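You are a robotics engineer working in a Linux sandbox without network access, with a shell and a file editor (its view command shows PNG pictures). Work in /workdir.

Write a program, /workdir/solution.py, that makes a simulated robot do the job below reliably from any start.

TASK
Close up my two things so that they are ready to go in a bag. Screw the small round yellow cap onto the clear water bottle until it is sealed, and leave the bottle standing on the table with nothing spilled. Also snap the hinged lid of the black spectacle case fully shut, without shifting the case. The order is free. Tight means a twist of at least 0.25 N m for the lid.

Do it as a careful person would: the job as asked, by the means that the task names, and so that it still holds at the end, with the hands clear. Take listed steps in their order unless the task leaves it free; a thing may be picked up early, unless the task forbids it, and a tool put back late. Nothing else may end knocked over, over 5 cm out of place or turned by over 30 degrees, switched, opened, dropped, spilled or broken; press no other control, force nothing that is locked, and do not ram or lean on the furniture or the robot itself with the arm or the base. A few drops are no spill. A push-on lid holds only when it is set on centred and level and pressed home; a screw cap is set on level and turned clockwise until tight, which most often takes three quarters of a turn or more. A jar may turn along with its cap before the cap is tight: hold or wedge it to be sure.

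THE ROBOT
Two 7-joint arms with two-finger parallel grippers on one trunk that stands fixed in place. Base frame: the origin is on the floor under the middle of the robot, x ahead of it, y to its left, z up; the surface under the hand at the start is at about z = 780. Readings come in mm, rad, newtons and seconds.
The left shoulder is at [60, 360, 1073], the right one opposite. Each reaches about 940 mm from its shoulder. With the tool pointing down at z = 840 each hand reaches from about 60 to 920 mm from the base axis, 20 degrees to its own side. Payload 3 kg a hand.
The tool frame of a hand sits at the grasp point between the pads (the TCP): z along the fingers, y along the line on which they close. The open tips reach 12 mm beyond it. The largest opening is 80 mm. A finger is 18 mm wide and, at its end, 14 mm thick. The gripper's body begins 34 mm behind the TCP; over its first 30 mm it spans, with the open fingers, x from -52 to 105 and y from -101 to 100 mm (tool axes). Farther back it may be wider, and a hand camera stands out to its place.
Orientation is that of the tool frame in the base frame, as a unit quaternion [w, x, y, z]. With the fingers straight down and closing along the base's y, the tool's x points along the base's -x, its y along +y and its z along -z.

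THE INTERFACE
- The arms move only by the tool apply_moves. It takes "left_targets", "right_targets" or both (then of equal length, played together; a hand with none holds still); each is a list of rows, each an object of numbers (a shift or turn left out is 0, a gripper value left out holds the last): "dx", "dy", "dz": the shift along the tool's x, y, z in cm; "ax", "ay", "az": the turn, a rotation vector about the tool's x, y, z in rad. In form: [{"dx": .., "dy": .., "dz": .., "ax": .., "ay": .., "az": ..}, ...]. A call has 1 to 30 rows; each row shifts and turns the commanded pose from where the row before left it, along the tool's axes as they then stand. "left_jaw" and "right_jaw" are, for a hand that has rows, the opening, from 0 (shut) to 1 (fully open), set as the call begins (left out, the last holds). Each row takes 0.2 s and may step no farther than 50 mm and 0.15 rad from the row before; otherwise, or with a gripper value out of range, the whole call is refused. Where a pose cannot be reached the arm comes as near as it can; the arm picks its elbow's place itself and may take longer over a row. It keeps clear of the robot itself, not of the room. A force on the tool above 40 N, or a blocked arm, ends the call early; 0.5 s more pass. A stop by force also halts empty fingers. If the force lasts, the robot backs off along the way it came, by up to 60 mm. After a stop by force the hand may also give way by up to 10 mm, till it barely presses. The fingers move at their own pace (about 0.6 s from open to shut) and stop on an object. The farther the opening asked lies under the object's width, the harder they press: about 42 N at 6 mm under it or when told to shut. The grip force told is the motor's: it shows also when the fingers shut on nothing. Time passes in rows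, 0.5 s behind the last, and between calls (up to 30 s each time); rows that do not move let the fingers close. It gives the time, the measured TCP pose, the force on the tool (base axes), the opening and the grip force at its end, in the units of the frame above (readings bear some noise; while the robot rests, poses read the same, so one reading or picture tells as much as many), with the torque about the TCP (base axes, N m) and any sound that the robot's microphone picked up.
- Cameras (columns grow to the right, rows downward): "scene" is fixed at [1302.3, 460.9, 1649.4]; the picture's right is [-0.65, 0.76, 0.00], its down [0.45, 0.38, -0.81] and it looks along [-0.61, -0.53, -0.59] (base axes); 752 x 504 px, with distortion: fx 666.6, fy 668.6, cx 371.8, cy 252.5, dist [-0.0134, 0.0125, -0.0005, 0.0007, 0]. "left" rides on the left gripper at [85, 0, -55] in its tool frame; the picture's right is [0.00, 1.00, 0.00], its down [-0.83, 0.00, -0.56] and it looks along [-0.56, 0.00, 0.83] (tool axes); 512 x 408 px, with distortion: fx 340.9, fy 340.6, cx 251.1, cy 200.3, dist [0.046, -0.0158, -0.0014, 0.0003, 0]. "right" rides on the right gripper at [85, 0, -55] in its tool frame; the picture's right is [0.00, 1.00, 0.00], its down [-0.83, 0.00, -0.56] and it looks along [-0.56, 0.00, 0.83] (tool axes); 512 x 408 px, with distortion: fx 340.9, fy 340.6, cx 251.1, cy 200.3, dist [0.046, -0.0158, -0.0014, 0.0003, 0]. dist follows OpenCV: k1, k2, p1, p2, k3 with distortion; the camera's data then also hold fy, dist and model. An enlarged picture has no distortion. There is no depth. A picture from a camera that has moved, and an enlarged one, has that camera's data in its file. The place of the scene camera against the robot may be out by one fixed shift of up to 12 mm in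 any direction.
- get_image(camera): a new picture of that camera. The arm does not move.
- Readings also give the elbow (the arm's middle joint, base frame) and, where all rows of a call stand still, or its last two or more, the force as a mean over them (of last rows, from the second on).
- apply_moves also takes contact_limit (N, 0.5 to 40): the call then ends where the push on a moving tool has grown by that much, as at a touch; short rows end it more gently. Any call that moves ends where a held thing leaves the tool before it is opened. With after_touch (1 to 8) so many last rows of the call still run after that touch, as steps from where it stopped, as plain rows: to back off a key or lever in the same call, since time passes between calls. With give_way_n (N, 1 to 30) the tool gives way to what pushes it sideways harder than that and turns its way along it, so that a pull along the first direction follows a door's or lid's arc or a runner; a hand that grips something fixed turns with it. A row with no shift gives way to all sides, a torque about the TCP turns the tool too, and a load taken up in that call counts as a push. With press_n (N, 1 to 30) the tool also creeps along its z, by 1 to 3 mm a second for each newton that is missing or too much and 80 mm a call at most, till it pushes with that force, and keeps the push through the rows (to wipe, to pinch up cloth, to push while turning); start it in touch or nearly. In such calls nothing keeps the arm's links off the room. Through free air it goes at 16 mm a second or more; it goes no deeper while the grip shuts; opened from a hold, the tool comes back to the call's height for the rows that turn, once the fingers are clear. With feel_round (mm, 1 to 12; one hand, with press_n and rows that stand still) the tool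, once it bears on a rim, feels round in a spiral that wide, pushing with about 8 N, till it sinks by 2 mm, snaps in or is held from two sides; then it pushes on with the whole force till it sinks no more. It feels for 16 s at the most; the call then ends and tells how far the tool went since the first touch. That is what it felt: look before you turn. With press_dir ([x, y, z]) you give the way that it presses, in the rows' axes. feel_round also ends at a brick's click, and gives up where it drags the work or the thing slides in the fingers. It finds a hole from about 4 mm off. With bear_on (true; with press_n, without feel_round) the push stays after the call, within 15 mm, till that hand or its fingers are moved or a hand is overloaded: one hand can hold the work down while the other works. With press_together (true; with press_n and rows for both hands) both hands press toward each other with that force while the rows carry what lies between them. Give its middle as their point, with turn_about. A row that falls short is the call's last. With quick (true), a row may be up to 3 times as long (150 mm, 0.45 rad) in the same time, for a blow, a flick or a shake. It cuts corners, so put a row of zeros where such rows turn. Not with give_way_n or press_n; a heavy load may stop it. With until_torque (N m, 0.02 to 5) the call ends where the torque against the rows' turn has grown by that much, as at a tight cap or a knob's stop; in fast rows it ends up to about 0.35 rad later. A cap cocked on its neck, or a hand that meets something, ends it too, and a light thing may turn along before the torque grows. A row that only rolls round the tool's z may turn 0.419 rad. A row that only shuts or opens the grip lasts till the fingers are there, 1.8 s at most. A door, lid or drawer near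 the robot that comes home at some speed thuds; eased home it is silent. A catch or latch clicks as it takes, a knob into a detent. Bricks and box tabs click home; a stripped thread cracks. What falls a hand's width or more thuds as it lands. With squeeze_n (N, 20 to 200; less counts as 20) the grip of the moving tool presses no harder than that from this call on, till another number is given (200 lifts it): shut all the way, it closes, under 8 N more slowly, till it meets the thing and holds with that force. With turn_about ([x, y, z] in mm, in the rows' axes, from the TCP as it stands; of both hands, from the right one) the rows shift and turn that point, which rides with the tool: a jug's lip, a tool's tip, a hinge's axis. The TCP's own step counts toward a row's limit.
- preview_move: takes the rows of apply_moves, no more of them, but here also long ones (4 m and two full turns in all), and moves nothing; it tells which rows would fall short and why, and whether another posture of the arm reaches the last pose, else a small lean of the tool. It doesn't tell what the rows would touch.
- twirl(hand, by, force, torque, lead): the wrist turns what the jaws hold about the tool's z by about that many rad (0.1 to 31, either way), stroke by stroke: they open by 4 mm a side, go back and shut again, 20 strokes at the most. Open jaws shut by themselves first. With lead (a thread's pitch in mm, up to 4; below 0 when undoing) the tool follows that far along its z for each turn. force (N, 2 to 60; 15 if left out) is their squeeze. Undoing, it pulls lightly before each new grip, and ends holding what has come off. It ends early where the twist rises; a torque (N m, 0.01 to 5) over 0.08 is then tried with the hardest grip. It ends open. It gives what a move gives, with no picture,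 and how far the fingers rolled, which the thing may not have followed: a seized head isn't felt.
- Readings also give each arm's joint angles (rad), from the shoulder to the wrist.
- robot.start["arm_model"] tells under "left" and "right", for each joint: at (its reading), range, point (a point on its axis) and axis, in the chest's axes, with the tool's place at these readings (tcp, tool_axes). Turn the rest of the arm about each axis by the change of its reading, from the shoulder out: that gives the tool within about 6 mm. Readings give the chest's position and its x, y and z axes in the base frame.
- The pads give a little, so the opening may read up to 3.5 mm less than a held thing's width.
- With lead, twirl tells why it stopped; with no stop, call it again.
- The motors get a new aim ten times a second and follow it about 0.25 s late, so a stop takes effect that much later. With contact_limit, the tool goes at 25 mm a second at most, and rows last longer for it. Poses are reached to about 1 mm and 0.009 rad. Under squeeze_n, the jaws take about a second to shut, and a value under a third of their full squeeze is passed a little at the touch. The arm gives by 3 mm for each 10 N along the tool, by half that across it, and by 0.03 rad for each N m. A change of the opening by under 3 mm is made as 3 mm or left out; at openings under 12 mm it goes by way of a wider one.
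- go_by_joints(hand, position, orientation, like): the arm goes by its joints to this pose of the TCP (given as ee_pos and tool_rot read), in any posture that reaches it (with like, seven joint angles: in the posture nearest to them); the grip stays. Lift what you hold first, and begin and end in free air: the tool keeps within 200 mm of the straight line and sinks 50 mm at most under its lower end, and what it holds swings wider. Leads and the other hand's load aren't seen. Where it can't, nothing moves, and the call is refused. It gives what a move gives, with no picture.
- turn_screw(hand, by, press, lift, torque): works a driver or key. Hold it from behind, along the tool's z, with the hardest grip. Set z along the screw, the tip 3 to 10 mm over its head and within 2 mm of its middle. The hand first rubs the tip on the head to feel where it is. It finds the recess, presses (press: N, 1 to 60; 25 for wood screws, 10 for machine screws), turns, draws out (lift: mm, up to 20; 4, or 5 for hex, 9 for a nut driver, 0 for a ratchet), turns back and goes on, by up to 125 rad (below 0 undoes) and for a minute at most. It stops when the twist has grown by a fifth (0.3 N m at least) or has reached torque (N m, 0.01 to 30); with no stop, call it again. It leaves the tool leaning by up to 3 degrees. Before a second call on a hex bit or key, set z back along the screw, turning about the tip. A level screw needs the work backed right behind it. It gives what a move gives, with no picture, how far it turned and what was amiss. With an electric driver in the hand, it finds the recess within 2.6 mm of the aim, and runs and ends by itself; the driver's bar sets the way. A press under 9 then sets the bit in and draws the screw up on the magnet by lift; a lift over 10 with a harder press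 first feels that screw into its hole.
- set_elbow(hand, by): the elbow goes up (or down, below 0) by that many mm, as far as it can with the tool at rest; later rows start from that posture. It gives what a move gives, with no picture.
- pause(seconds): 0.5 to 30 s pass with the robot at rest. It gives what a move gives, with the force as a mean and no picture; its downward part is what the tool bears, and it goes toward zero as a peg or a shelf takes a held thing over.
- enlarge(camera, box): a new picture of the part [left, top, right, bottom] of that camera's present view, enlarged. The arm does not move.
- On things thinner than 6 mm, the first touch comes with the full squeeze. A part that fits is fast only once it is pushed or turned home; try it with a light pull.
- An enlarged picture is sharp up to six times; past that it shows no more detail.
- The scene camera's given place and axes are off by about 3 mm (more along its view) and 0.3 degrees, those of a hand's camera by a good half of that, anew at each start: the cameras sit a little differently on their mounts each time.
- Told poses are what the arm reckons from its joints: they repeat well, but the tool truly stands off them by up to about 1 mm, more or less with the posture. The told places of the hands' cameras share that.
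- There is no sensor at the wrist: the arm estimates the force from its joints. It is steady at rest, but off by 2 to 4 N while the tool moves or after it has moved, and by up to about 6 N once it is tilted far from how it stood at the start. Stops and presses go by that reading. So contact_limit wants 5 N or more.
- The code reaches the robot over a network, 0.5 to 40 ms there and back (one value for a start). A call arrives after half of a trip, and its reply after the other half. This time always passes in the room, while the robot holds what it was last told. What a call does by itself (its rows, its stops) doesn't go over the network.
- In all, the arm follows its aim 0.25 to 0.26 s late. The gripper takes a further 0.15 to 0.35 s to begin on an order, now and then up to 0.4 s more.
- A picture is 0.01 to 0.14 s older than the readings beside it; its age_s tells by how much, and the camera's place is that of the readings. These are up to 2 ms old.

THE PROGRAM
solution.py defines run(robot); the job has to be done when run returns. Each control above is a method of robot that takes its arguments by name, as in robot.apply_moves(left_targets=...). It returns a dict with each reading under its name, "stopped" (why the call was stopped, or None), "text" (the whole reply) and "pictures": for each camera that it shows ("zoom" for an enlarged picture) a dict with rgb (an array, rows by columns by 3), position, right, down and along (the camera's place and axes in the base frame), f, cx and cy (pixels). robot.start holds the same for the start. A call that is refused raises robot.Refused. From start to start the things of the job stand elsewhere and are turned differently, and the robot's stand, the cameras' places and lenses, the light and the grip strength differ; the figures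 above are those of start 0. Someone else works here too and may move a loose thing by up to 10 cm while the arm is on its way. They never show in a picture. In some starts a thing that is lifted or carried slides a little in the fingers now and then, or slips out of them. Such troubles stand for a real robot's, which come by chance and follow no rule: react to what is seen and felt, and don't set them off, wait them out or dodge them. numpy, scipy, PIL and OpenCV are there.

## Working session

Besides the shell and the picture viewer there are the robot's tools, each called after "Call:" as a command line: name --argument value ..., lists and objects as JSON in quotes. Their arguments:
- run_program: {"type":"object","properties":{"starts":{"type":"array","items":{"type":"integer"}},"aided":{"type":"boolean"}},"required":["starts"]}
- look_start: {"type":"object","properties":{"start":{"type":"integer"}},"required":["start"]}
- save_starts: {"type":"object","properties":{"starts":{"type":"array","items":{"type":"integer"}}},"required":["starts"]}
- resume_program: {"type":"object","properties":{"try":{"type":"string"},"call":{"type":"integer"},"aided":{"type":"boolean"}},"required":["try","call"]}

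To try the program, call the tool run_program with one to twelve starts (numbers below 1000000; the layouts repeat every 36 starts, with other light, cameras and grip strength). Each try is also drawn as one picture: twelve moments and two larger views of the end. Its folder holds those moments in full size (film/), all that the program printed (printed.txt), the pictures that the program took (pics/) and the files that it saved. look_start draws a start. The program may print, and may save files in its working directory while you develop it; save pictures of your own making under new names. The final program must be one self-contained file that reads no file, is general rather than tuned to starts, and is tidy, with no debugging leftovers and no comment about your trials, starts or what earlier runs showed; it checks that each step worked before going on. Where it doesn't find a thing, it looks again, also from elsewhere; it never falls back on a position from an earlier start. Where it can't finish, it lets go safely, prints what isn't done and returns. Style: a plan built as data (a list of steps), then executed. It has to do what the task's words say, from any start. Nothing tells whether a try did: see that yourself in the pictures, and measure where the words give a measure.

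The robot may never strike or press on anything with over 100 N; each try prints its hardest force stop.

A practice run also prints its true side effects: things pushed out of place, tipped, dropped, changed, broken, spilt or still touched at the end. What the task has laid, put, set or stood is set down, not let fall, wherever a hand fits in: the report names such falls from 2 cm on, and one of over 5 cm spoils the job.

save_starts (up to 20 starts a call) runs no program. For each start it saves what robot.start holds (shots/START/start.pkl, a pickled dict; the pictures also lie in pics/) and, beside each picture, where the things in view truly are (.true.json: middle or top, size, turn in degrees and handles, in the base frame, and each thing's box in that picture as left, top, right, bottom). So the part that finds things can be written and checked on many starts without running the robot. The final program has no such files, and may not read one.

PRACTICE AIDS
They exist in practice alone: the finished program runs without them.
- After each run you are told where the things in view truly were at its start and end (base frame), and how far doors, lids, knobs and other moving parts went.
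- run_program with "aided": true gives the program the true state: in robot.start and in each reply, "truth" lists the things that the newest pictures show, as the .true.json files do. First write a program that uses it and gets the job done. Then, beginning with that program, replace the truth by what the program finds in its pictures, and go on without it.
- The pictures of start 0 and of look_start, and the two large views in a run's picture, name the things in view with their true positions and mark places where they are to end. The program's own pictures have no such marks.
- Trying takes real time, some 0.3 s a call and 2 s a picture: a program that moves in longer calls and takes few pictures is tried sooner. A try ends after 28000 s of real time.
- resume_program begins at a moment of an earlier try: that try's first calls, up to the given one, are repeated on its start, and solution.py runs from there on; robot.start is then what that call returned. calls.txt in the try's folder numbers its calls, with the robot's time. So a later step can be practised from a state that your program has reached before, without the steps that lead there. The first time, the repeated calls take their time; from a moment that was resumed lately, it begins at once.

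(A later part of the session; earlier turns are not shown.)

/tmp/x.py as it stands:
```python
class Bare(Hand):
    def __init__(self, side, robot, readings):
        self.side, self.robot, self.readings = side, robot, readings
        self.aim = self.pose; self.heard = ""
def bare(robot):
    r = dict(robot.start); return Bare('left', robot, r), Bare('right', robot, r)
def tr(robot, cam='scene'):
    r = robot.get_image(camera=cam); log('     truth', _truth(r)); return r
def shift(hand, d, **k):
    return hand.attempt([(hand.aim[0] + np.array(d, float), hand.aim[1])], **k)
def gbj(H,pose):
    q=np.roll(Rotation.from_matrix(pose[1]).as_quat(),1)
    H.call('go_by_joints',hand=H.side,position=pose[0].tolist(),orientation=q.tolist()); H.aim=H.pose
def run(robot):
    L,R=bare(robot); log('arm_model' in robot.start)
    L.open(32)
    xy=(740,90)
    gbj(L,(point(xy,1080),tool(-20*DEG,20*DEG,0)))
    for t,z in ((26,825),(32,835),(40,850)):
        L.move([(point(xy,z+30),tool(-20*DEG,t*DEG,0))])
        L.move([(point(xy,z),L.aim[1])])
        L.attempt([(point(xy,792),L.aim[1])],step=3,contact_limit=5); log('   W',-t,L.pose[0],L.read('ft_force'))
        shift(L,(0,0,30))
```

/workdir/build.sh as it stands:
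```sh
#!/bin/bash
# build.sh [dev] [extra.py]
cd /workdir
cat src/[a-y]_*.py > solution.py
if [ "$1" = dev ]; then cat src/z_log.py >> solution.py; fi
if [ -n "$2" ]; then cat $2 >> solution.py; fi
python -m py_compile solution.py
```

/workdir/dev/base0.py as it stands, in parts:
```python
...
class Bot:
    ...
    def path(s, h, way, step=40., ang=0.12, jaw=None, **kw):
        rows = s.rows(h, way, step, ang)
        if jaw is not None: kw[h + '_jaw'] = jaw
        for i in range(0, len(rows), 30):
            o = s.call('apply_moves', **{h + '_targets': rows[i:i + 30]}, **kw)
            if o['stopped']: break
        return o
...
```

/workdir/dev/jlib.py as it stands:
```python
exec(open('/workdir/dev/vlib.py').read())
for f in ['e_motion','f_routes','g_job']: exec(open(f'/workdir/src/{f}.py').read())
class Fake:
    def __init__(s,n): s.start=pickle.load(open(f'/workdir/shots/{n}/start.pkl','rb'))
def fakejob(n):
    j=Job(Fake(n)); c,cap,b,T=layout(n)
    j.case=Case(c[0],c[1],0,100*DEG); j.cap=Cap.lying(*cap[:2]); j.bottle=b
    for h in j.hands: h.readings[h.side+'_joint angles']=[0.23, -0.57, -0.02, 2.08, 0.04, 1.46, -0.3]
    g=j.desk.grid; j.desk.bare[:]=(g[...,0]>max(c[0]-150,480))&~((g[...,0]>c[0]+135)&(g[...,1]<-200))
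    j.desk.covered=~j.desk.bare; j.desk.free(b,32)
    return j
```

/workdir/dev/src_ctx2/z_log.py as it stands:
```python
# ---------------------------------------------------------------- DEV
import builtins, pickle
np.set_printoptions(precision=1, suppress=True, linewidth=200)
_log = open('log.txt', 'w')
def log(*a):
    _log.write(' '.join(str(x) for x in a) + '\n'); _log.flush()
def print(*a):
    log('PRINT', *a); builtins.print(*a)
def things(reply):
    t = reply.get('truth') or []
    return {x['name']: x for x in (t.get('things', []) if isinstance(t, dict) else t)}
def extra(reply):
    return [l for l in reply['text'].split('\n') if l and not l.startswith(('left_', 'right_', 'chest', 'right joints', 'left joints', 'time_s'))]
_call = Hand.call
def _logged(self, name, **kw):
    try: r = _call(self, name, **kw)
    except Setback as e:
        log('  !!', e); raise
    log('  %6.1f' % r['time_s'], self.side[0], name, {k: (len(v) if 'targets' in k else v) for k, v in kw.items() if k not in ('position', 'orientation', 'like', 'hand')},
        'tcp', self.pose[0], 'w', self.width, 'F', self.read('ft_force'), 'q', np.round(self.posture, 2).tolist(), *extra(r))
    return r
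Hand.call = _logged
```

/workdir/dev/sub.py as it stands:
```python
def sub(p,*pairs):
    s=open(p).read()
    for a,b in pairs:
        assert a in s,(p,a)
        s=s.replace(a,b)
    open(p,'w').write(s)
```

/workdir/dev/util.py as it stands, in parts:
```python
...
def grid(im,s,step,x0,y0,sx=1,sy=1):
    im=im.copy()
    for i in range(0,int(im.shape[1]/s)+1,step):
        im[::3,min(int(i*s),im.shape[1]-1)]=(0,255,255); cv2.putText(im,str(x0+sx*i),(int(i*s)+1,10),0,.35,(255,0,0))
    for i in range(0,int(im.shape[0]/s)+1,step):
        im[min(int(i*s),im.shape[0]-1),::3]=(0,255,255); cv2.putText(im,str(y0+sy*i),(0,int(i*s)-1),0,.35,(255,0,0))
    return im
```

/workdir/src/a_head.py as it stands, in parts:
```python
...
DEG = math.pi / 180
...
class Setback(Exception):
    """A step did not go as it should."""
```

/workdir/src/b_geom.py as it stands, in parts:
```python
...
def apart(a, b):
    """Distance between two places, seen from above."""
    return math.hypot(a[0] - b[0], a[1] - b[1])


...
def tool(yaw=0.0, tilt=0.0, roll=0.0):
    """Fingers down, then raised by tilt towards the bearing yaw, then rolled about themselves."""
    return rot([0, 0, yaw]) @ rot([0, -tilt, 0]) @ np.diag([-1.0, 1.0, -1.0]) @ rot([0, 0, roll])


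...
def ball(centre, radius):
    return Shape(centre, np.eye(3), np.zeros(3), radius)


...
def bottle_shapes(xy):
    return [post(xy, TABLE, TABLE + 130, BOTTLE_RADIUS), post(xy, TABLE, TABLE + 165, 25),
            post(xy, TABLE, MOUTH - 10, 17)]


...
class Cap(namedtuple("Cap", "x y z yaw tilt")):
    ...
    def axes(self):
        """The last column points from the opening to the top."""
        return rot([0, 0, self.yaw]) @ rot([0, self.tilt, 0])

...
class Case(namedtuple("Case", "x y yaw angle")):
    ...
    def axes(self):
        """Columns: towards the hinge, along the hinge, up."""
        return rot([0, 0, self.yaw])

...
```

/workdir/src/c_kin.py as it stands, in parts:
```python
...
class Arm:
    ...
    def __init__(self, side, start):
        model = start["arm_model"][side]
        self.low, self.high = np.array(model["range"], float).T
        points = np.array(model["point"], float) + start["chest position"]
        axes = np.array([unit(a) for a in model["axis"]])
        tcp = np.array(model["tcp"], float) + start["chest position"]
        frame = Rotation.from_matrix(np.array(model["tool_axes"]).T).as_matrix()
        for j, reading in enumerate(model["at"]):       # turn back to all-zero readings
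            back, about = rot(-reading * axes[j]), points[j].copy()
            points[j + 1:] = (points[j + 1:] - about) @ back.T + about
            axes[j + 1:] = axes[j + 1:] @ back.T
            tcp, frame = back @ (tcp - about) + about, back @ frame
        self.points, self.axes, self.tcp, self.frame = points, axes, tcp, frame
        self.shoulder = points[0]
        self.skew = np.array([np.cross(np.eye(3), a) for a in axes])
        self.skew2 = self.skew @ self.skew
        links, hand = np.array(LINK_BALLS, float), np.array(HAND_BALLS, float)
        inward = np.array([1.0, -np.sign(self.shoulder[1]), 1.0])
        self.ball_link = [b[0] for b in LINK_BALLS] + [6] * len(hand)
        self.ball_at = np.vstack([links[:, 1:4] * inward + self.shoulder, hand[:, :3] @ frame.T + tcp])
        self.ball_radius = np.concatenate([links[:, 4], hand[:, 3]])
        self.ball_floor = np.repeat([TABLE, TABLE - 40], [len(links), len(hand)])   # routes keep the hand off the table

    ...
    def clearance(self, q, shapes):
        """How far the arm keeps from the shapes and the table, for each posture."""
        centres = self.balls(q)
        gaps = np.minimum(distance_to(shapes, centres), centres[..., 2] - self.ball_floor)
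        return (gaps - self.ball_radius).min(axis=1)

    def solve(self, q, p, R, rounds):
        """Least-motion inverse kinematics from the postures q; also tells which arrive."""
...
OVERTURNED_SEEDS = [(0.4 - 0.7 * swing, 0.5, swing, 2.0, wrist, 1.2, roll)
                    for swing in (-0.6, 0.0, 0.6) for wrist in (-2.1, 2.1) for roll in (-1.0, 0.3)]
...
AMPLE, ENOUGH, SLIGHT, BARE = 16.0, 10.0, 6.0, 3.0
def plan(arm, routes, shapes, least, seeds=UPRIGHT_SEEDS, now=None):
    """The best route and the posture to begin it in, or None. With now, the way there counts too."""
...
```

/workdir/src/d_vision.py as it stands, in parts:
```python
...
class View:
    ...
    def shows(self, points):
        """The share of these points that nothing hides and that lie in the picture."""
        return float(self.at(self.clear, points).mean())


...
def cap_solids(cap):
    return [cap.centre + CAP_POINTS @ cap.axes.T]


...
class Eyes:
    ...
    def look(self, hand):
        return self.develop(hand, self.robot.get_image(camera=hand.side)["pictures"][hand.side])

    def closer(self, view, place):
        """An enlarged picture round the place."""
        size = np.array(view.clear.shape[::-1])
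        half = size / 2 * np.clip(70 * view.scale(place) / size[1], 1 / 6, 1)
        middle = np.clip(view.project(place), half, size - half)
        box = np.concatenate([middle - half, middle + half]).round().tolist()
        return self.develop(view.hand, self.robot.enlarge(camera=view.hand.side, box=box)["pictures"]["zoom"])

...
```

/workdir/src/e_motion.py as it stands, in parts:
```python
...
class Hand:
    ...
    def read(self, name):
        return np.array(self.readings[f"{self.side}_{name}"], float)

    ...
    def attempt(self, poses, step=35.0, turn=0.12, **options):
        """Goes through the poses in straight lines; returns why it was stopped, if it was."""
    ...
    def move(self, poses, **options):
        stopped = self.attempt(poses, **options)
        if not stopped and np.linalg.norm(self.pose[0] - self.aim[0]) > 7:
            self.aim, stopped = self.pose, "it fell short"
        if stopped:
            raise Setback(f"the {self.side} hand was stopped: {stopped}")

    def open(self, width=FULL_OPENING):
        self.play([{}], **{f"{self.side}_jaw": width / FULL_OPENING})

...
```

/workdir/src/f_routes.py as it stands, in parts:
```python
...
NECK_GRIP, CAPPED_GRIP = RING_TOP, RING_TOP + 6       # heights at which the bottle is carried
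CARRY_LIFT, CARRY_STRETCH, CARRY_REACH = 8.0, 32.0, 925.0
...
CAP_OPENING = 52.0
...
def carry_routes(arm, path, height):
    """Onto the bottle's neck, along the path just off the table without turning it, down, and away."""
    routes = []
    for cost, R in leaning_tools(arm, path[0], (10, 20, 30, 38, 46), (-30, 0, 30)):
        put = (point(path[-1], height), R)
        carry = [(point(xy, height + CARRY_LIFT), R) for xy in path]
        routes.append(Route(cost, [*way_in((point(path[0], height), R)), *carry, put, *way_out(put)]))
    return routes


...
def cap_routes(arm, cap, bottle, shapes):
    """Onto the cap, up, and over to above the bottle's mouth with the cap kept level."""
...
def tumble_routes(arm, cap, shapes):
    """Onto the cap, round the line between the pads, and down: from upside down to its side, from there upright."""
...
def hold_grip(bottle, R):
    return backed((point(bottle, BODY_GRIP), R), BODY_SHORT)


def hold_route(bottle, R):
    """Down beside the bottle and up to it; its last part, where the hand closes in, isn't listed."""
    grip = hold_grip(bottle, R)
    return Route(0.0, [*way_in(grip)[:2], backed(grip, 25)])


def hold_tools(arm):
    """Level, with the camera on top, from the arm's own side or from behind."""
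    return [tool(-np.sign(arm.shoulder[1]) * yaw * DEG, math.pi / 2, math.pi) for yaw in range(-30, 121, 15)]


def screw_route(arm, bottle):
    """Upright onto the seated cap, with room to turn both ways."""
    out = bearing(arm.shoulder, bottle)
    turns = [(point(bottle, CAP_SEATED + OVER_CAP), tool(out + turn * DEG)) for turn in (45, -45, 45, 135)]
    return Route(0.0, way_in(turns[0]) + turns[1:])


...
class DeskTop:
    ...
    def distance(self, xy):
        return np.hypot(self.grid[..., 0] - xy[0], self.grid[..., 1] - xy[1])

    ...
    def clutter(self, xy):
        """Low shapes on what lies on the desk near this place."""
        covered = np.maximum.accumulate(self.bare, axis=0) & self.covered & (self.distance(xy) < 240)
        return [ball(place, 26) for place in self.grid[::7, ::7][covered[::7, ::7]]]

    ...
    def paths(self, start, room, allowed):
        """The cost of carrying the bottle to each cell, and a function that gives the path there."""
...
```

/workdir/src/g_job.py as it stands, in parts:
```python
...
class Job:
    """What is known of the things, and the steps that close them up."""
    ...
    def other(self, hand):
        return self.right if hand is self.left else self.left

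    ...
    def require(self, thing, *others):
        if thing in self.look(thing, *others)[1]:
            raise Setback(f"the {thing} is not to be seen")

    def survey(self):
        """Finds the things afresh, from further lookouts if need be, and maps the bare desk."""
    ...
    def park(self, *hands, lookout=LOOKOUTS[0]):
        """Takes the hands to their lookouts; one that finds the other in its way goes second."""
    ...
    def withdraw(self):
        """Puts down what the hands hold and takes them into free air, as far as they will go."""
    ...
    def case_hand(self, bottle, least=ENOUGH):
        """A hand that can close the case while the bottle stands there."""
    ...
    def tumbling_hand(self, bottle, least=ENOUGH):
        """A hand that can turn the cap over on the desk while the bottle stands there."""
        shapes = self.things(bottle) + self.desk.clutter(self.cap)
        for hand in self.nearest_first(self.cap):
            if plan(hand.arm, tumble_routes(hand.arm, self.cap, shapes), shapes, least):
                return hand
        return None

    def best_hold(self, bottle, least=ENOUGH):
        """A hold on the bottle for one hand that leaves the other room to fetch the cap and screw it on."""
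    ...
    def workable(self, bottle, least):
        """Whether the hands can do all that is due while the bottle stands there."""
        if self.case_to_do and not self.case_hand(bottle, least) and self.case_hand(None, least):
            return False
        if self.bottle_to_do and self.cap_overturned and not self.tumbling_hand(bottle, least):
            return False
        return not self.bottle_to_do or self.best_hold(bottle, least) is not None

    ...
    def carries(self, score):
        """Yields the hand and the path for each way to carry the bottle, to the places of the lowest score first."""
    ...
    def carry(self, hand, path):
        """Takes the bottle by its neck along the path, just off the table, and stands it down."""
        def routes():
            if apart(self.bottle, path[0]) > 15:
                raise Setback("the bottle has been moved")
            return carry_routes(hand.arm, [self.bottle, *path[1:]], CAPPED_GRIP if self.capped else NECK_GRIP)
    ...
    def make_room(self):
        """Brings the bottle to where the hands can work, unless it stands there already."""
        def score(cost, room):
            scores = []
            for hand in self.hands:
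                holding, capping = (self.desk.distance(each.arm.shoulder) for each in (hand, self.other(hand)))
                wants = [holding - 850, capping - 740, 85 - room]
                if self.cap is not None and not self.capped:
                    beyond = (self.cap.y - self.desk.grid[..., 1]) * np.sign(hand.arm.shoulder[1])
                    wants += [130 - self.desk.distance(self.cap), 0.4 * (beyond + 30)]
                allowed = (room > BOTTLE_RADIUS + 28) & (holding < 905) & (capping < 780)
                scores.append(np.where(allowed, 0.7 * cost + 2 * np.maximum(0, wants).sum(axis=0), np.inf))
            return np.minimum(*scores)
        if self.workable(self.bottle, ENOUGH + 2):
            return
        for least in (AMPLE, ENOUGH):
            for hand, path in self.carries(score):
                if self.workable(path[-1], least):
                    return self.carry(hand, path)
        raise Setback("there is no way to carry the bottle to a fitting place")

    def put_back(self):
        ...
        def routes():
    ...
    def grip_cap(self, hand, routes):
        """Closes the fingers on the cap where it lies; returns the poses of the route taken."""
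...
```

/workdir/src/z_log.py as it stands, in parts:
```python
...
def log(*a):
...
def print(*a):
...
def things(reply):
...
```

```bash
        hand.open(CAP_OPENING)
        poses = self.come_over(hand, "bottle", routes, ())
        hand.move(poses[:3], step=15)
        if self.vain_turns:
            hand.twirl(-10.0)
        self.cap, self.cap_in_hand, self.way_down, self.vain_turns = None, np.zeros(3), poses[-3:], 0
        self.lay_cap_down()
        self.require("cap", "bottle")
        if self.capped or self.cap_overturned:
            raise Setback("the cap didn't come to lie top up on the desk")

    def take_cap(self):
        hand = self.other(self.holder)

        def routes():
            if self.cap_overturned:
                raise Setback("the cap doesn't lie top up")
            return cap_routes(hand.arm, self.cap, self.bottle, self.things(self.bottle))
        poses = self.grip_cap(hand, routes)
        held = fit([self.eyes.look(hand)], LYING_CAP._replace(side=1), [*self.cap[:2], 0, 0], (5, 2, 1.5))
        if held.quality < 0.6:
            raise Setback("the cap is not to be seen between the fingers")
        self.cap_in_hand = (Cap.lying(*held.values).centre - hand.pose[0]) @ hand.pose[1]
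        self.cap, self.way_down = None, poses[:3]
        R = poses[-1][1]
        hand.move([*poses[3:-1], self.cap_pose(self.bottle, 12, R), self.cap_pose(self.bottle, 3, R)], step=45, turn=0.15)

    def cap_pose(self, place, gap, R):
        """The pose that brings the held cap to this place, with that gap over the bottle's rim."""
        return point(place, CAP_ON_RIM + gap) - R @ self.cap_in_hand, R

    def seat_cap(self):
        """Centres the cap over the mouth by eye, and presses it onto the neck."""
        hand = self.other(self.holder)
        view, R = self.eyes.look(hand), hand.aim[1]
        middle = hand.pose[0] + R @ self.cap_in_hand
        drop = sag(view, middle - CAP_HEIGHT / 2 * UP)
        if drop is None or drop > 10:
            raise Setback("the cap no longer sits in the fingers")
        if drop > 1.5:
            self.cap_in_hand = self.cap_in_hand - drop * UP @ R
        ring = fit([self.eyes.closer(view, point(self.bottle, MOUTH))], RING, self.bottle, (5, 2, 1.5))
        if ring.quality < 0.6 or ring.seen < 0.25:
            raise Setback("the bottle's neck is not to be seen under the cap")
        self.bottle = ring.values
        hand.move([self.cap_pose(middle, 3, R), self.cap_pose(self.bottle, 2.5, R), self.cap_pose(self.bottle, 1, R)], step=6)
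        low_enough = self.cap_pose(self.bottle, CAP_SEATED + 2 - CAP_ON_RIM, R)[0][2]
        hand.play([{}] * 8, press_n=8, press_dir=hand.downward)
        if hand.pose[0][2] > low_enough:
            hand.play([{}] * 3, press_n=10, press_dir=hand.downward, feel_round=5)
        if hand.pose[0][2] > low_enough:
            raise Setback("the cap didn't go down over the neck")
        hand.open(CAP_OPENING)
        self.cap_in_hand = None
        self.leave(hand)
        self.require("bottle")
        self.seated = self.capped and self.cap.tilt == 0 and self.cap.z < CAP_SEATED + 3
        if not self.seated:
            raise Setback("the cap didn't stay level on the neck")

    def screw_cap(self):
        """Turns the cap until the twist rises, and sees that it has come all the way down."""
        hand = self.other(self.holder)
        hand.open(CAP_OPENING)
        poses = self.come_over(hand, "bottle", lambda: [screw_route(hand.arm, self.bottle)], ())
        self.seated = self.capped and self.cap.tilt == 0
        if not self.seated:
            raise Setback("the cap no longer sits level on the neck")
        hand.move([poses[0], (self.cap.centre + OVER_CAP * UP, poses[0][1])], step=20)
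        firm = any(hand.twirl(8.0, torque=twist) for twist in TWISTS)
        self.leave(hand)
        self.require("bottle")
        self.tightened = firm and self.capped and self.cap.tilt == 0 and self.cap.z < CAP_TIGHT + 1.5
        if not self.tightened:
            self.vain_turns += 1
            self.seated = self.vain_turns < 2
            raise Setback("the cap didn't come down tight")

    def let_go(self):
        for hand in (self.other(self.holder), self.holder):
            hand.open()
            self.leave(hand)
            self.park(hand)
        self.holder = None

    def check(self):
        self.survey()
        if self.undone():
            raise Setback("; ".join(self.undone()))


# A step: what it does, the part of the job that it serves, when it is due, and the method that does it.
Step = namedtuple("Step", "words part due act")

PLAN = [
    Step("find the things", "looking", lambda job: not job.surveyed, Job.survey),
    Step("make room to work", "room", lambda job: job.bottle is not None, Job.make_room),
    Step("bring the lid forward", "case", lambda job: job.case_to_do and job.case.angle > LID_LOW, Job.swing_lid),
    Step("snap the lid shut", "case", lambda job: job.case_to_do, Job.press_lid),
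    Step("turn the cap top up", "cap", lambda job: job.bottle_to_do and job.cap_overturned, Job.right_cap),
    Step("hold the bottle", "bottle", lambda job: job.bottle_to_do, Job.hold_bottle),
    Step("lift the cap off", "bottle", lambda job: job.holder and job.capped and not job.seated, Job.lift_cap_off),
    Step("bring the cap", "bottle", lambda job: job.holder and not job.capped, Job.take_cap),
    Step("set the cap on the neck", "bottle", lambda job: job.cap_in_hand is not None, Job.seat_cap),
    Step("screw the cap tight", "bottle", lambda job: job.holder and not job.sealed, Job.screw_cap),
    Step("let go of the bottle", "bottle", lambda job: job.holder, Job.let_go),
    Step("put the bottle back", "return", lambda job: job.home is not None and job.bottle is not None, Job.put_back),
    Step("check the result", "checking", lambda job: True, Job.check),
]


def run(robot):
    """Works through the plan; after a setback, lets go, looks afresh and takes up what is still due."""
    job = Job(robot)
    while job.tries["looking"] > 0:
        try:
            for step in PLAN:
                if job.tries[step.part] > 0 and step.due(job):
                    step.act(job)
            break
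        except Setback as setback:
            print(f"Could not {step.words}: {setback}.")
            job.tries[step.part] -= 1
            job.withdraw()
    print("Not done: " + "; ".join(job.undone()) + "." if job.undone() else "The bottle is sealed and the case is shut.")
E
python - <<'E'
import sys; sys.path.insert(0,'/workdir/dev')
from sub import sub
sub('/workdir/src/a_head.py',("import copy\n","import contextlib\nimport copy\n"))
sub('/workdir/src/e_motion.py',('''    def twirl(self, by, twist):
        """Screws on what lies between the fingers; tells whether the twist rose to that many N m."""''','''    def twirl(self, by, **options):
        """Screws what lies between the fingers on or off; tells whether the twist rose to the torque asked for."""'''),
("force=20, torque=twist, lead=CAP_PITCH)","force=20, lead=math.copysign(CAP_PITCH, by), **options)"))
sub('/workdir/src/z_log.py',("'capz', self.cap_height and round(self.cap_height, 2), 'cap', self.cap,","'cap', self.cap and np.array(self.cap) / [1, 1, 1, DEG, DEG],"),
("_call = Hand.call","_shading = shading\ndef shading(*a):\n    r = _shading(*a); log('     shading', round(r, 2)); return r\n_call = Hand.call"))
sub('/workdir/dev/jlib.py',("j.cap=cap","j.cap=Cap.lying(*cap[:2])"))
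E
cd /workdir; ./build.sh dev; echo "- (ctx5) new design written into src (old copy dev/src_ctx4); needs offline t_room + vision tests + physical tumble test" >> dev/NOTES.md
cat > dev/t_room.py <<'E'
exec(open('/workdir/dev/jlib.py').read())
def one(n):
    j=fakejob(n); t=time.process_time(); out=[]
    def carry(hand,path):
        p=plan(hand.arm,carry_routes(hand.arm,path,NECK_GRIP),j.case.shapes(),ENOUGH)
        out.append('carry %s %s->%s %dmm tilt %.0f'%(hand.side[0],path[0].round(),path[-1].round(),apart(path[0],path[-1]),math.acos(min(1,-p.route.poses[0][1][2,2]))/DEG)); j.bottle=path[-1]
    j.carry=carry
    try:
        j.make_room(); t=time.process_time()-t; h=j.best_hold(j.bottle); ch=j.case_hand(j.bottle); o=j.other(h.hand).arm
        c=plan(o,cap_routes(o,j.cap,j.bottle,j.things(j.bottle)),bottle_shapes(j.bottle),ENOUGH)
        out.append('hold %s %.0f cost %.1f | case %s | cap %s tilt %.0f'%(h.hand.side[0],bearing([0,0],h.R[:,2])/DEG,h.cost,ch.side[0],j.cap.centre[:2].round(),math.acos(min(1,-c.route.poses[0][1][2,2]))/DEG))
    except (Setback,AttributeError) as e: out.append(repr(e))
    return ' '.join([str(n),*out,'%.1fs'%t])
import multiprocessing as mp
with mp.Pool(mp.cpu_count()) as P:
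    for s in P.imap(one,range(36)): print(s,flush=True)
E
nproc; OMP_NUM_THREADS=1 python dev/t_room.py
```

```text
2
0 carry r [ 740. -298.]->[ 612. -104.] 232mm tilt 0 hold l -15 cost 2.4 | case l | cap [ 690. -206.] tilt 0 3.5s
1 carry r [865. -58.]->[ 724. -200.] 200mm tilt 30 hold l -15 cost 4.5 | case l | cap [791. -50.] tilt 12 10.9s
2 carry r [905. -88.]->[ 624. -124.] 283mm tilt 38 hold l -15 cost 2.6 | case l | cap [690.  33.] tilt 0 4.0s
3 carry l [811. 118.]->[720. -24.] 168mm tilt 10 hold l -105 cost 1.3 | case l | cap [ 556. -150.] tilt 0 2.1s
4 carry r [874.  -7.]->[ 664. -116.] 236mm tilt 46 hold l -15 cost 3.1 | case l | cap [ 740. -216.] tilt 0 2.8s
5 carry l [872. 143.]->[604. 144.] 268mm tilt 20 hold l -60 cost 2.4 | case l | cap [690.  49.] tilt 0 4.5s
6 carry r [856. -35.]->[652.  52.] 221mm tilt 30 hold l 0 cost 2.6 | case l | cap [729. -50.] tilt 0 1.8s
7 carry l [790. 130.]->[ 728. -140.] 277mm tilt 20 hold l 0 cost 4.8 | case l | cap [790.  11.] tilt 12 14.2s
8 carry l [942. 115.]->[660. 108.] 282mm tilt 46 hold l -60 cost 4.7 | case l | cap [740.   8.] tilt 12 1.7s
9 hold l 0 cost 4.0 | case l | cap [690.  16.] tilt 0 1.5s
10 carry r [ 649. -143.]->[660. -44.] 99mm tilt 0 hold l -60 cost 2.2 | case l | cap [ 740. -148.] tilt 0 1.8s
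11 hold l -45 cost 6.8 | case l | cap [705. -50.] tilt 12 1.3s
12 carry r [ 810. -200.]->[ 664. -144.] 156mm tilt 10 hold l -15 cost 3.5 | case l | cap [ 740. -243.] tilt 0 1.6s
13 carry l [905.   9.]->[ 720. -164.] 253mm tilt 46 hold l 15 cost 4.4 | case l | cap [782. -50.] tilt 6 4.8s
14 carry l [848. 118.]->[612.   4.] 262mm tilt 20 hold l 0 cost 2.8 | case l | cap [690. -99.] tilt 0 3.7s
15 carry r [839. -18.]->[612. -48.] 228mm tilt 30 hold l 0 cost 2.9 | case l | cap [ 690. -150.] tilt 0 8.1s
16 hold l 0 cost 2.3 | case l | cap [690. -27.] tilt 0 1.0s
17 Setback('there is no way to carry the bottle to a fitting place') 43.4s
18 carry r [ 776. -205.]->[ 708. -188.] 70mm tilt 0 hold l 0 cost 3.7 | case l | cap [740. -63.] tilt 0 2.6s
19 carry l [885. 117.]->[612. -60.] 325mm tilt 38 hold l 0 cost 2.7 | case l | cap [ 690. -163.] tilt 0 7.2s
20 carry l [626.  56.]->[624. -84.] 140mm tilt 0 hold l -15 cost 3.2 | case l | cap [690.  64.] tilt 6 8.0s
21 carry r [ 705. -121.]->[ 652. -148.] 59mm tilt 0 hold l -15 cost 3.4 | case l | cap [740.  -5.] tilt 6 8.2s
22 carry l [795.  17.]->[612. 100.] 200mm tilt 20 hold l 0 cost 2.0 | case l | cap [690.  -3.] tilt 0 3.6s
23 carry r [ 631. -152.]->[ 660. -128.] 37mm tilt 0 hold l -15 cost 3.2 | case l | cap [ 740. -231.] tilt 0 1.8s
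24 carry l [749.  25.]->[668. -60.] 117mm tilt 10 hold l 15 cost 4.2 | case l | cap [690. 102.] tilt 6 5.9s
25 carry r [775. -43.]->[ 636. -100.] 150mm tilt 10 hold l -15 cost 3.5 | case l | cap [690.  56.] tilt 6 6.1s
26 carry l [811. 105.]->[576.   0.] 257mm tilt 10 hold l 0 cost 2.8 | case l | cap [ 653. -100.] tilt 0 13.4s
27 carry r [848. -52.]->[628.  52.] 243mm tilt 30 hold l 0 cost 2.5 | case l | cap [706. -50.] tilt 0 2.1s
28 hold l 0 cost 4.0 | case l | cap [ 778. -100.] tilt 0 1.7s
29 carry r [865. -19.]->[744. -80.] 135mm tilt 38 hold l -75 cost 1.3 | case l | cap [ 540. -115.] tilt 0 2.2s
30 carry r [813. -21.]->[724. -20.] 89mm tilt 20 hold l -105 cost 2.0 | case l | cap [599. -50.] tilt 0 2.2s
31 carry r [ 841. -160.]->[664.  36.] 264mm tilt 20 hold l 0 cost 2.9 | case l | cap [740. -65.] tilt 0 5.4s
32 carry r [880. -14.]->[ 612. -116.] 286mm tilt 38 hold l -15 cost 2.5 | case l | cap [ 690. -219.] tilt 0 11.1s
33 carry l [600.   6.]->[612.  76.] 71mm tilt 0 hold l 0 cost 2.2 | case l | cap [690. -26.] tilt 0 2.1s
34 carry l [632.  37.]->[652.  84.] 51mm tilt 0 hold l -60 cost 4.7 | case l | cap [740.   1.] tilt 28 2.4s
35 carry r [843. -95.]->[ 656. -132.] 190mm tilt 20 hold l -15 cost 4.1 | case l | cap [740.  10.] tilt 6 9.6s
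```

```bash
cd /workdir; cat > /tmp/t.py <<'E'
exec(open('/workdir/dev/jlib.py').read())
j=fakejob(17)
for h in j.hands:
    a=h.arm; print(h.side,a.axes.round(2).tolist(),a.frame.round(2).tolist(),a.low.round(2).tolist(),a.high.round(2).tolist())
for b in ([700,0],[740,100],[740,-100],[650,0]):
  for h in j.hands:
    a=h.arm; sh=bottle_shapes(b)
    P=[plan(a,[hold_route(b,R)],sh,0,OVERTURNED_SEEDS) for R in hold_tools(a)]
    def sp(p):
        if not p: return '-'
        held,_=a.solve([p.final_posture],*hold_grip(b,p.route.poses[0][1]),12); q=np.array([p.posture,p.final_posture,held[0]])
        return '%d/%d/%d'%(a.clearance(q[:2],sh).min(),90*(q[:,3].min()-.47)**2,100*(np.minimum(q-a.low,a.high-q).min()-.05))
    s=plan(a,[screw_route(a,b)],sh,0)
    print(b,h.side,[sp(p) for p in P],'screw',s and round(s.cost,1))
E
python /tmp/t.py
```

```text
left [[0.0, 0.0, -1.0], [-0.0, 1.0, 0.0], [-0.0, 0.0, -1.0], [0.0, 1.0, 0.0], [0.0, 0.0, -1.0], [0.0, 1.0, 0.0], [0.0, -0.0, -1.0]] [[1.0, 0.0, -0.0], [-0.0, 1.0, 0.0], [0.0, -0.0, 1.0]] [-2.86, -1.73, -2.86, 0.1, -2.86, -0.58, -3.65] [2.86, 1.73, 2.86, 3.04, 2.86, 3.12, 2.08]
right [[0.0, 0.0, 1.0], [0.0, 1.0, 0.0], [-0.0, 0.0, 1.0], [-0.0, 1.0, -0.0], [-0.0, 0.0, 1.0], [-0.0, 1.0, -0.0], [-0.0, 0.0, 1.0]] [[1.0, -0.0, -0.0], [0.0, 1.0, 0.0], [0.0, -0.0, 1.0]] [-2.86, -1.73, -2.86, 0.1, -2.86, -0.58, -3.65] [2.86, 1.73, 2.86, 3.04, 2.86, 3.12, 2.08]
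[700, 0] left ['26/108/76', '26/147/71', '26/175/39', '26/183/14', '-', '26/179/18', '26/173/43', '26/143/79', '26/104/75', '26/55/59', '-'] screw 3.0
[700, 0] right ['26/108/76', '26/147/71', '26/175/39', '26/183/14', '-', '26/179/18', '26/173/43', '26/143/79', '26/104/75', '26/55/59', '-'] screw 0.5
[740, 100] left ['26/137/83', '26/170/55', '26/185/31', '-', '-', '26/189/26', '26/163/63', '26/128/81', '26/84/69', '25/31/42', '-'] screw None
[740, 100] right ['26/20/41', '26/58/60', '26/85/50', '26/94/29', '-', '26/97/5', '26/93/36', '26/73/66', '26/41/53', '26/2/22', '-'] screw None
[740, -100] left ['26/20/41', '26/58/60', '26/85/50', '26/94/29', '-', '26/97/5', '26/93/36', '26/73/66', '26/41/53', '26/1/22', '-'] screw None
[740, -100] right ['26/137/83', '26/170/55', '26/185/31', '-', '-', '26/189/26', '26/163/63', '26/128/81', '26/84/69', '25/31/42', '-'] screw 0.5
[650, 0] left ['26/141/84', '26/183/74', '26/215/43', '26/227/19', '-', '26/226/11', '26/219/38', '26/190/71', '26/148/86', '26/99/73', '25/41/53'] screw 2.7
[650, 0] right ['26/141/84', '26/183/74', '26/215/43', '26/227/19', '-', '26/226/11', '26/219/38', '26/189/71', '26/148/86', '26/99/73', '25/41/53'] screw 0.5
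```

```bash
cd /workdir; python - <<'E'
import sys; sys.path.insert(0,'/workdir/dev')
from sub import sub
sub('src/c_kin.py',("        self.shoulder = points[0]\n","        self.shoulder = points[0]\n        self.inward = -np.sign(self.shoulder[1])        # the way to the other arm, along y\n"),
("        inward = np.array([1.0, -np.sign(self.shoulder[1]), 1.0])\n",""),
("links[:, 1:4] * inward +","links[:, 1:4] * [1, self.inward, 1] +"))
sub('src/f_routes.py',("tool(-np.sign(arm.shoulder[1]) * yaw * DEG","tool(arm.inward * yaw * DEG"),
("tool(out + turn * DEG)) for turn in (45, -45, 45, 135)]","tool(out + arm.inward * turn * DEG)) for turn in (45, -45, 45, 135)]"))
sub('src/g_job.py',("(self.cap.y - self.desk.grid[..., 1]) * np.sign(hand.arm.shoulder[1])","(self.desk.grid[..., 1] - self.cap.y) * hand.arm.inward"))
E
OMP_NUM_THREADS=1 python dev/t_room.py
```

```text
0 carry r [ 740. -298.]->[ 612. -104.] 232mm tilt 0 hold l -15 cost 2.4 | case l | cap [ 690. -206.] tilt 0 3.7s
1 carry r [865. -58.]->[ 724. -200.] 200mm tilt 30 hold l -15 cost 4.5 | case l | cap [791. -50.] tilt 12 12.2s
2 carry r [905. -88.]->[644. -92.] 261mm tilt 38 hold r 75 cost 1.6 | case l | cap [690.  33.] tilt 0 3.4s
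3 carry l [811. 118.]->[720. -24.] 168mm tilt 10 hold l -105 cost 1.3 | case l | cap [ 556. -150.] tilt 0 2.3s
4 carry r [874.  -7.]->[ 664. -116.] 236mm tilt 46 hold l -15 cost 3.1 | case l | cap [ 740. -216.] tilt 0 2.9s
5 carry l [872. 143.]->[656. -76.] 307mm tilt 20 hold r 75 cost 1.6 | case l | cap [690.  49.] tilt 0 3.2s
6 carry r [856. -35.]->[652.  52.] 221mm tilt 30 hold l 0 cost 2.6 | case l | cap [729. -50.] tilt 0 1.9s
7 carry l [790. 130.]->[ 728. -140.] 277mm tilt 20 hold l 0 cost 4.8 | case l | cap [790.  11.] tilt 12 15.7s
8 carry l [942. 115.]->[660. 108.] 282mm tilt 46 hold l -60 cost 4.7 | case l | cap [740.   8.] tilt 12 1.8s
9 hold l 0 cost 4.0 | case l | cap [690.  16.] tilt 0 1.6s
10 carry r [ 649. -143.]->[660. -44.] 99mm tilt 0 hold l -60 cost 2.2 | case l | cap [ 740. -148.] tilt 0 1.9s
11 hold l -45 cost 6.8 | case l | cap [705. -50.] tilt 12 1.4s
12 carry r [ 810. -200.]->[ 664. -144.] 156mm tilt 10 hold l -15 cost 3.5 | case l | cap [ 740. -243.] tilt 0 1.6s
13 carry l [905.   9.]->[ 720. -164.] 253mm tilt 46 hold l 15 cost 4.4 | case l | cap [782. -50.] tilt 6 5.3s
14 carry l [848. 118.]->[612.   4.] 262mm tilt 20 hold l 0 cost 2.8 | case l | cap [690. -99.] tilt 0 4.0s
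15 carry r [839. -18.]->[612. -48.] 228mm tilt 30 hold l 0 cost 2.9 | case l | cap [ 690. -150.] tilt 0 8.4s
16 hold l 0 cost 2.3 | case l | cap [690. -27.] tilt 0 2.7s
17 Setback('there is no way to carry the bottle to a fitting place') 50.7s
18 carry r [ 776. -205.]->[ 708. -188.] 70mm tilt 0 hold l 0 cost 3.7 | case l | cap [740. -63.] tilt 0 2.8s
19 carry l [885. 117.]->[612. -60.] 325mm tilt 38 hold l 0 cost 2.7 | case l | cap [ 690. -163.] tilt 0 7.1s
20 carry l [626.  56.]->[624. -48.] 104mm tilt 0 hold r 90 cost 1.7 | case l | cap [690.  64.] tilt 0 2.2s
21 carry r [ 705. -121.]->[652. -84.] 64mm tilt 0 hold r 75 cost 5.0 | case l | cap [740.  -5.] tilt 28 2.7s
22 carry l [795.  17.]->[ 628. -116.] 213mm tilt 20 hold r 60 cost 1.6 | case l | cap [690.  -3.] tilt 0 2.0s
23 carry r [ 631. -152.]->[ 660. -128.] 37mm tilt 0 hold l -15 cost 3.2 | case l | cap [ 740. -231.] tilt 0 1.7s
24 carry l [749.  25.]->[688. -28.] 80mm tilt 10 hold r 105 cost 1.4 | case l | cap [690. 102.] tilt 0 2.1s
25 carry r [775. -43.]->[660. -72.] 118mm tilt 10 hold r 75 cost 1.6 | case l | cap [690.  56.] tilt 0 3.2s
26 carry l [811. 105.]->[576.   0.] 257mm tilt 10 hold l 0 cost 2.8 | case l | cap [ 653. -100.] tilt 0 16.1s
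27 carry r [848. -52.]->[628.  52.] 243mm tilt 30 hold l 0 cost 2.5 | case l | cap [706. -50.] tilt 0 2.1s
28 hold l 0 cost 4.0 | case l | cap [ 778. -100.] tilt 0 1.7s
29 carry r [865. -19.]->[744. -80.] 135mm tilt 38 hold l -75 cost 1.3 | case l | cap [ 540. -115.] tilt 0 2.3s
30 carry r [813. -21.]->[724. -20.] 89mm tilt 20 hold l -105 cost 2.0 | case l | cap [599. -50.] tilt 0 2.1s
31 carry r [ 841. -160.]->[664.  36.] 264mm tilt 20 hold l 0 cost 2.9 | case l | cap [740. -65.] tilt 0 5.4s
32 carry r [880. -14.]->[ 612. -116.] 286mm tilt 38 hold l -15 cost 2.5 | case l | cap [ 690. -219.] tilt 0 10.3s
33 carry l [600.   6.]->[612.  76.] 71mm tilt 0 hold l 0 cost 2.2 | case l | cap [690. -26.] tilt 0 2.2s
34 carry l [632.  37.]->[652.  84.] 51mm tilt 0 hold l -60 cost 4.7 | case l | cap [740.   1.] tilt 28 2.5s
35 carry r [843. -95.]->[668. -64.] 177mm tilt 20 hold r 75 cost 3.8 | case l | cap [740.  10.] tilt 0 4.0s
```

```bash
cd /workdir; cat > /tmp/t.py <<'E'
exec(open('/workdir/dev/jlib.py').read())
n=int(sys.argv[1]); j=fakejob(n)
def cell(b):
    s=''
    shapes=j.things(b)
    for hand in j.hands:
        o=j.other(hand).arm
        a=[l for l in (3,10,16) if plan(o,[screw_route(o,b)],shapes,l)]
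        c=[l for l in (3,10,16) if plan(o,cap_routes(o,j.cap,b,shapes),shapes,l)] if a else []
        s+='%d%d'%(len(a),len(c))
    h=''
    for l in (16,10,6):
        x=j.best_hold(np.array(b),l)
        if x: h=x.hand.side[0]+str(l); break
    return '%s:%-3s'%(s,h)
import multiprocessing as mp
ys=range(120,-261,-45)
print('    ',' '.join('%8d'%y for y in ys))
with mp.Pool(2) as P:
  for x in (780,750,720,690):
    print(x,' '.join(P.map(cell,[(x,y) for y in ys])),flush=True)
print('case hand',j.case_hand(None,16),j.case_hand(None,10), j.case_hand(None,6))
for h in j.hands: print([bool(plan(h.arm,carry_routes(h.arm,[j.bottle,j.bottle-[30,30]],NECK_GRIP),j.things(None),l)) for l in (3,6,10)],apart(h.arm.shoulder,j.bottle))
E
OMP_NUM_THREADS=1 python /tmp/t.py 17; grep -h "LOOK" runs/021_start17/log.txt | head -5 | cut -c1-200
```

```text
          120       75       30      -15      -60     -105     -150     -195     -240
780 0033:r6  0011:    0000:    0000:    0000:    2000:    3300:l6  3300:l6  3300:   
750 0033:r10 0030:    0020:    1000:    3000:    3000:    3100:l6  3300:l16 3300:l10
720 0033:r10 0030:    2130:l6  3030:    3000:    3000:    3300:l10 3300:l16 3300:l16
690 0033:r16 2330:l10 3130:l6  3030:    3030:    3000:    3300:l10 3300:l16 3300:l16
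case hand <__main__.Hand object at 0x7fac5d574980> <__main__.Hand object at 0x7fac5d574980> <__main__.Hand object at 0x7fac5d574980>
[True, True, True] 902.8259245280897
[False, False, False] 1030.1410825707321
  LOOK ('bottle', 'case', 'cap') missing [] case [787.6 218.8  -0.2 101.4] bottle [941.2 170.5] capz None cap [789.9 -30. ] cpu 1.4
  LOOK ('bottle', 'case', 'cap') missing [] case [788.6 217.9  -0.4 101.5] bottle [944.7 170.6] capz None cap [789.7 -29.9] cpu 0.5
  LOOK ('bottle',) missing [] case [788.6 217.9  -0.4 101.5] bottle [ 749.7 -157.2] capz None cap [789.7 -29.9] cpu 0.3
  LOOK ('case', 'bottle', 'case') missing [] case [788.5 219.1  -0.2 100.9] bottle [ 748.5 -156.7] capz None cap [789.7 -29.9] cpu 0.4
  LOOK ('case',) missing [] case [785.  219.4  -0.6  55.3] bottle [ 748.5 -156.7] capz None cap [789.7 -29.9] cpu 0.1
```

```bash
cd /workdir; cat > /tmp/t.py <<'E'
exec(open('/workdir/dev/jlib.py').read())
n=int(sys.argv[1]); j=fakejob(n)
_p=plan
def plan(arm,routes,shapes,least,*a,**k):
    r=_p(arm,routes,shapes,least,*a,**k)
    if routes and len(routes[0].poses)>8 and routes[0].poses[2][0][2]==NECK_GRIP: print('carry',routes[0].poses[-3][0][:2],bool(r))
    return r
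w=j.workable
def W(b,l):
    r=w(b,l); print('   workable',l,r); 
    if l==ENOUGH: raise SystemExit
    return r
j.workable=W; j.carry=lambda *a:None
j.make_room()
E
OMP_NUM_THREADS=1 python /tmp/t.py 17 | tr '\n' ' '
```

```text
   workable 12.0 False carry [704.  68.] True    workable 16.0 False carry [704.  32.] True    workable 16.0 False carry [708.  -4.] True    workable 16.0 False carry [736.  52.] True    workable 16.0 False carry [ 736. -148.] False carry [764.  76.] True    workable 16.0 False carry [704. -40.] True    workable 16.0 False carry [ 724. -112.] False carry [ 760. -120.] False carry [712. -76.] True    workable 16.0 False carry [ 772. -156.] False carry [ 720. -180.] False carry [ 756. -188.] False carry [ 796. -128.] False carry [ 724. -216.] False carry [ 724. -252.] False carry [704.  68.] True    workable 10.0 False 
```

```bash
cd /workdir; python - <<'E'
import sys; sys.path.insert(0,'/workdir/dev')
from sub import sub
sub('src/f_routes.py',("(10, 20, 30, 38, 46), (-30, 0, 30))","(10, 20, 30, 38, 46), (-30, -15, 0, 15, 30))"))
sub('src/g_job.py',('''        if self.workable(self.bottle, ENOUGH + 2):
            return
        for least in (AMPLE, ENOUGH):
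            for hand, path in self.carries(score):
                if self.workable(path[-1], least):
                    return self.carry(hand, path)
        raise Setback("there is no way to carry the bottle to a fitting place")
''','''        if self.workable(self.bottle, ENOUGH):
            return
        ways = list(self.carries(score))
        for least, (hand, path) in itertools.product((AMPLE, ENOUGH + 2), ways):
            if self.workable(path[-1], least):
                return self.carry(hand, path)
        if ways and apart(self.bottle, ways[0][1][-1]) > 60:
            self.carry(*ways[0])
        raise Setback("the bottle doesn't stand at a fitting place")
'''))
E
OMP_NUM_THREADS=1 python /tmp/t.py 17 | tr '\n' ' '
```

```text
   workable 10.0 False 
```

```bash
cd /workdir; sed -i 's/    if l==ENOUGH: raise SystemExit//' /tmp/t.py; time OMP_NUM_THREADS=1 python /tmp/t.py 17 | tr '\n' ' '
cat > /tmp/x1.py <<'E'
_TUMBLE = True
def _snap(job, hand):
    job.park(*job.hands)
    for h in job.hands:
        v = job.eyes.look(h)
        if job.cap and v.shows(cap_solids(job.cap)[0]) > 0.5: job.eyes.closer(v, job.cap.centre)
def run(robot):
    job = Job(robot); job.survey()
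    for k in range(4):
        log('TUMBLE', k, np.array(job.cap) / [1, 1, 1, DEG, DEG])
        try:
            hand = job.tumbling_hand(job.bottle, SLIGHT + 2)
            shapes = job.things(job.bottle) + job.desk.clutter(job.cap)
            poses = job.grip_cap(hand, lambda: tumble_routes(hand.arm, job.cap, shapes))
            log('   tilts', [round(math.degrees(math.acos(min(1, -p[1][2, 2]))), 0) for p in poses], 'z', [round(p[0][2], 1) for p in poses])
            hand.move(poses[3:-3], step=15)
            hand.attempt(poses[-3:-2], step=4, contact_limit=7)
            hand.open(CAP_OPENING)
            hand.move(poses[-2:], step=25)
            job.cap = None
            job.require("cap")
            _snap(job, hand)
            print('after', np.array(job.cap) / [1, 1, 1, DEG, DEG])
            if not job.cap_overturned: break
        except Setback as e:
            print('setback', e); job.withdraw(); job.survey()
E
./build.sh dev /tmp/x1.py
```

```text
   workable 10.0 False carry [704.  68.] True carry [704.  32.] True carry [708.  -4.] True carry [736.  52.] True carry [ 736. -148.] False carry [764.  76.] True carry [704. -40.] True carry [ 724. -112.] False carry [ 760. -120.] False carry [712. -76.] True carry [ 772. -156.] False carry [ 720. -180.] False carry [ 756. -188.] False carry [ 796. -128.] False carry [ 724. -216.] False carry [ 724. -252.] False    workable 16.0 False    workable 16.0 False    workable 16.0 False    workable 16.0 False    workable 16.0 False    workable 16.0 False    workable 16.0 False    workable 12.0 False    workable 12.0 False    workable 12.0 False    workable 12.0 False    workable 12.0 False    workable 12.0 False    workable 12.0 False Traceback (most recent call last):
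  File "/tmp/t.py", line 14, in <module>
    j.make_room()
    ~~~~~~~~~~~^^
  File "<string>", line 305, in make_room
Setback: the bottle doesn't stand at a fitting place

real	0m11.812s
user	0m11.636s
sys	0m0.092s
```

Call:
resume_program --try "028_start7" --call 129 --aided true

```text
start 7: the program crashed; ended at 146 s after 0 calls; force stops 0; side effects: water was pushed out of place; picture: runs/031_start7/film.png
truly, at the start (base frame, mm): water bottle middle [790.0, 130.0, 886.0], turned -177.0 degrees; spectacle case lid middle [865.0, 261.0, 848.0], turned to 100.0 degrees (shut 0.0, open 100.0); lid middle [790.0, 11.0, 786.0], turned -90.0 degrees
truly, at the end (base frame, mm): water bottle middle [733.0, -168.0, 886.0], turned 178.0 degrees; spectacle case lid middle [790.0, 261.0, 817.0], turned to -0.0 degrees (shut 0.0, open 100.0)
truly, parts that move: spectacle case lid turns from 0 (shut) to 100 (open) degrees: 100 at the start, -0 to 100 on the way, -0 at the end
Traceback (most recent call last):
  File "solution.py", line 1689, in run
    job = Job(robot); job.survey()
  File "solution.py", line 1680, in _i
    _init(self, _Proxy(robot)); _job.append(self)
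    ~~~~~^^^^^^^^^^^^^^^^^^^^^
  File "solution.py", line 1059, in __init__
    self.eyes, self.desk = Eyes(robot, self.hands), DeskTop()
                           ~~~~^^^^^^^^^^^^^^^^^^^
  File "solution.py", line 645, in __init__
    picture = robot.start["pictures"][hand.side]
              ~~~~~~~~~~~~~~~~~~~~~~~^^^^^^^^^^^
KeyError: 'left'
```

```bash
cd /workdir; cat > /tmp/t.py <<'E'
exec(open('/workdir/dev/jlib.py').read())
j=fakejob(17); h=j.left
room=j.desk.room(j.things(None)+[ball(j.cap.centre,16)])
cost,path_to=j.desk.paths(j.bottle,room,j.desk.distance(h.arm.shoulder)<CARRY_REACH)
p=path_to(int(np.argmin(j.desk.distance([736,-148])))); print([(x.round().tolist(),round(apart(x,h.arm.shoulder))) for x in p])
for d in (860,880,900,910,920,930):
    b=h.arm.shoulder[:2]+d*np.array([math.cos(-.4),math.sin(-.4)])
    print(d,[bool(plan(h.arm,carry_routes(h.arm,[b,b-1],NECK_GRIP),[],l)) for l in (3,6,10,16)])
E
python /tmp/t.py
cat > dev/x_resume.py <<'E'
def resumed(robot):
    s = robot.start; s.setdefault('pictures', {})
    for side in ('left', 'right'): s['pictures'][side] = robot.get_image(camera=side)['pictures'][side]
    return Job(robot)
E
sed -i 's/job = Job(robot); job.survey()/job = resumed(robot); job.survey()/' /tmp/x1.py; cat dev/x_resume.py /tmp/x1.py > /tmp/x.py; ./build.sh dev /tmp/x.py
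```

```text
[([943.0, 171.0], 903), ([944.0, 142.0], 910), ([944.0, 110.0], 919), ([936.0, 80.0], 919), ([922.0, 52.0], 915), ([908.0, 23.0], 912), ([893.0, -5.0], 910), ([879.0, -34.0], 909), ([865.0, -62.0], 909), ([848.0, -88.0], 906), ([821.0, -105.0], 892), ([793.0, -120.0], 876), ([764.0, -134.0], 860), ([736.0, -148.0], 846)]
860 [True, True, True, True]
880 [True, True, True, True]
900 [True, True, True, True]
910 [True, True, True, True]
920 [True, True, False, False]
930 [False, False, False, False]
```

Call:
resume_program --try "028_start7" --call 129 --aided true

```text
start 7: the program crashed; ended at 148 s after 6 calls; force stops 0; side effects: water was pushed out of place; picture: runs/032_start7/film.png
truly, at the start (base frame, mm): water bottle middle [790.0, 130.0, 886.0], turned -177.0 degrees; spectacle case lid middle [865.0, 261.0, 848.0], turned to 100.0 degrees (shut 0.0, open 100.0); lid middle [790.0, 11.0, 786.0], turned -90.0 degrees
truly, at the end (base frame, mm): water bottle middle [733.0, -168.0, 886.0], turned 178.0 degrees; spectacle case lid middle [790.0, 261.0, 817.0], turned to -0.0 degrees (shut 0.0, open 100.0)
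truly, parts that move: spectacle case lid turns from 0 (shut) to 100 (open) degrees: 100 at the start, -0 to 100 on the way, -0 at the end
Traceback (most recent call last):
  File "solution.py", line 1699, in run
    poses = job.grip_cap(hand, lambda: tumble_routes(hand.arm, job.cap, shapes))
  File "solution.py", line 1417, in grip_cap
    hand.open(CAP_OPENING)
    ^^^^^^^^^
AttributeError: 'NoneType' object has no attribute 'open'
```

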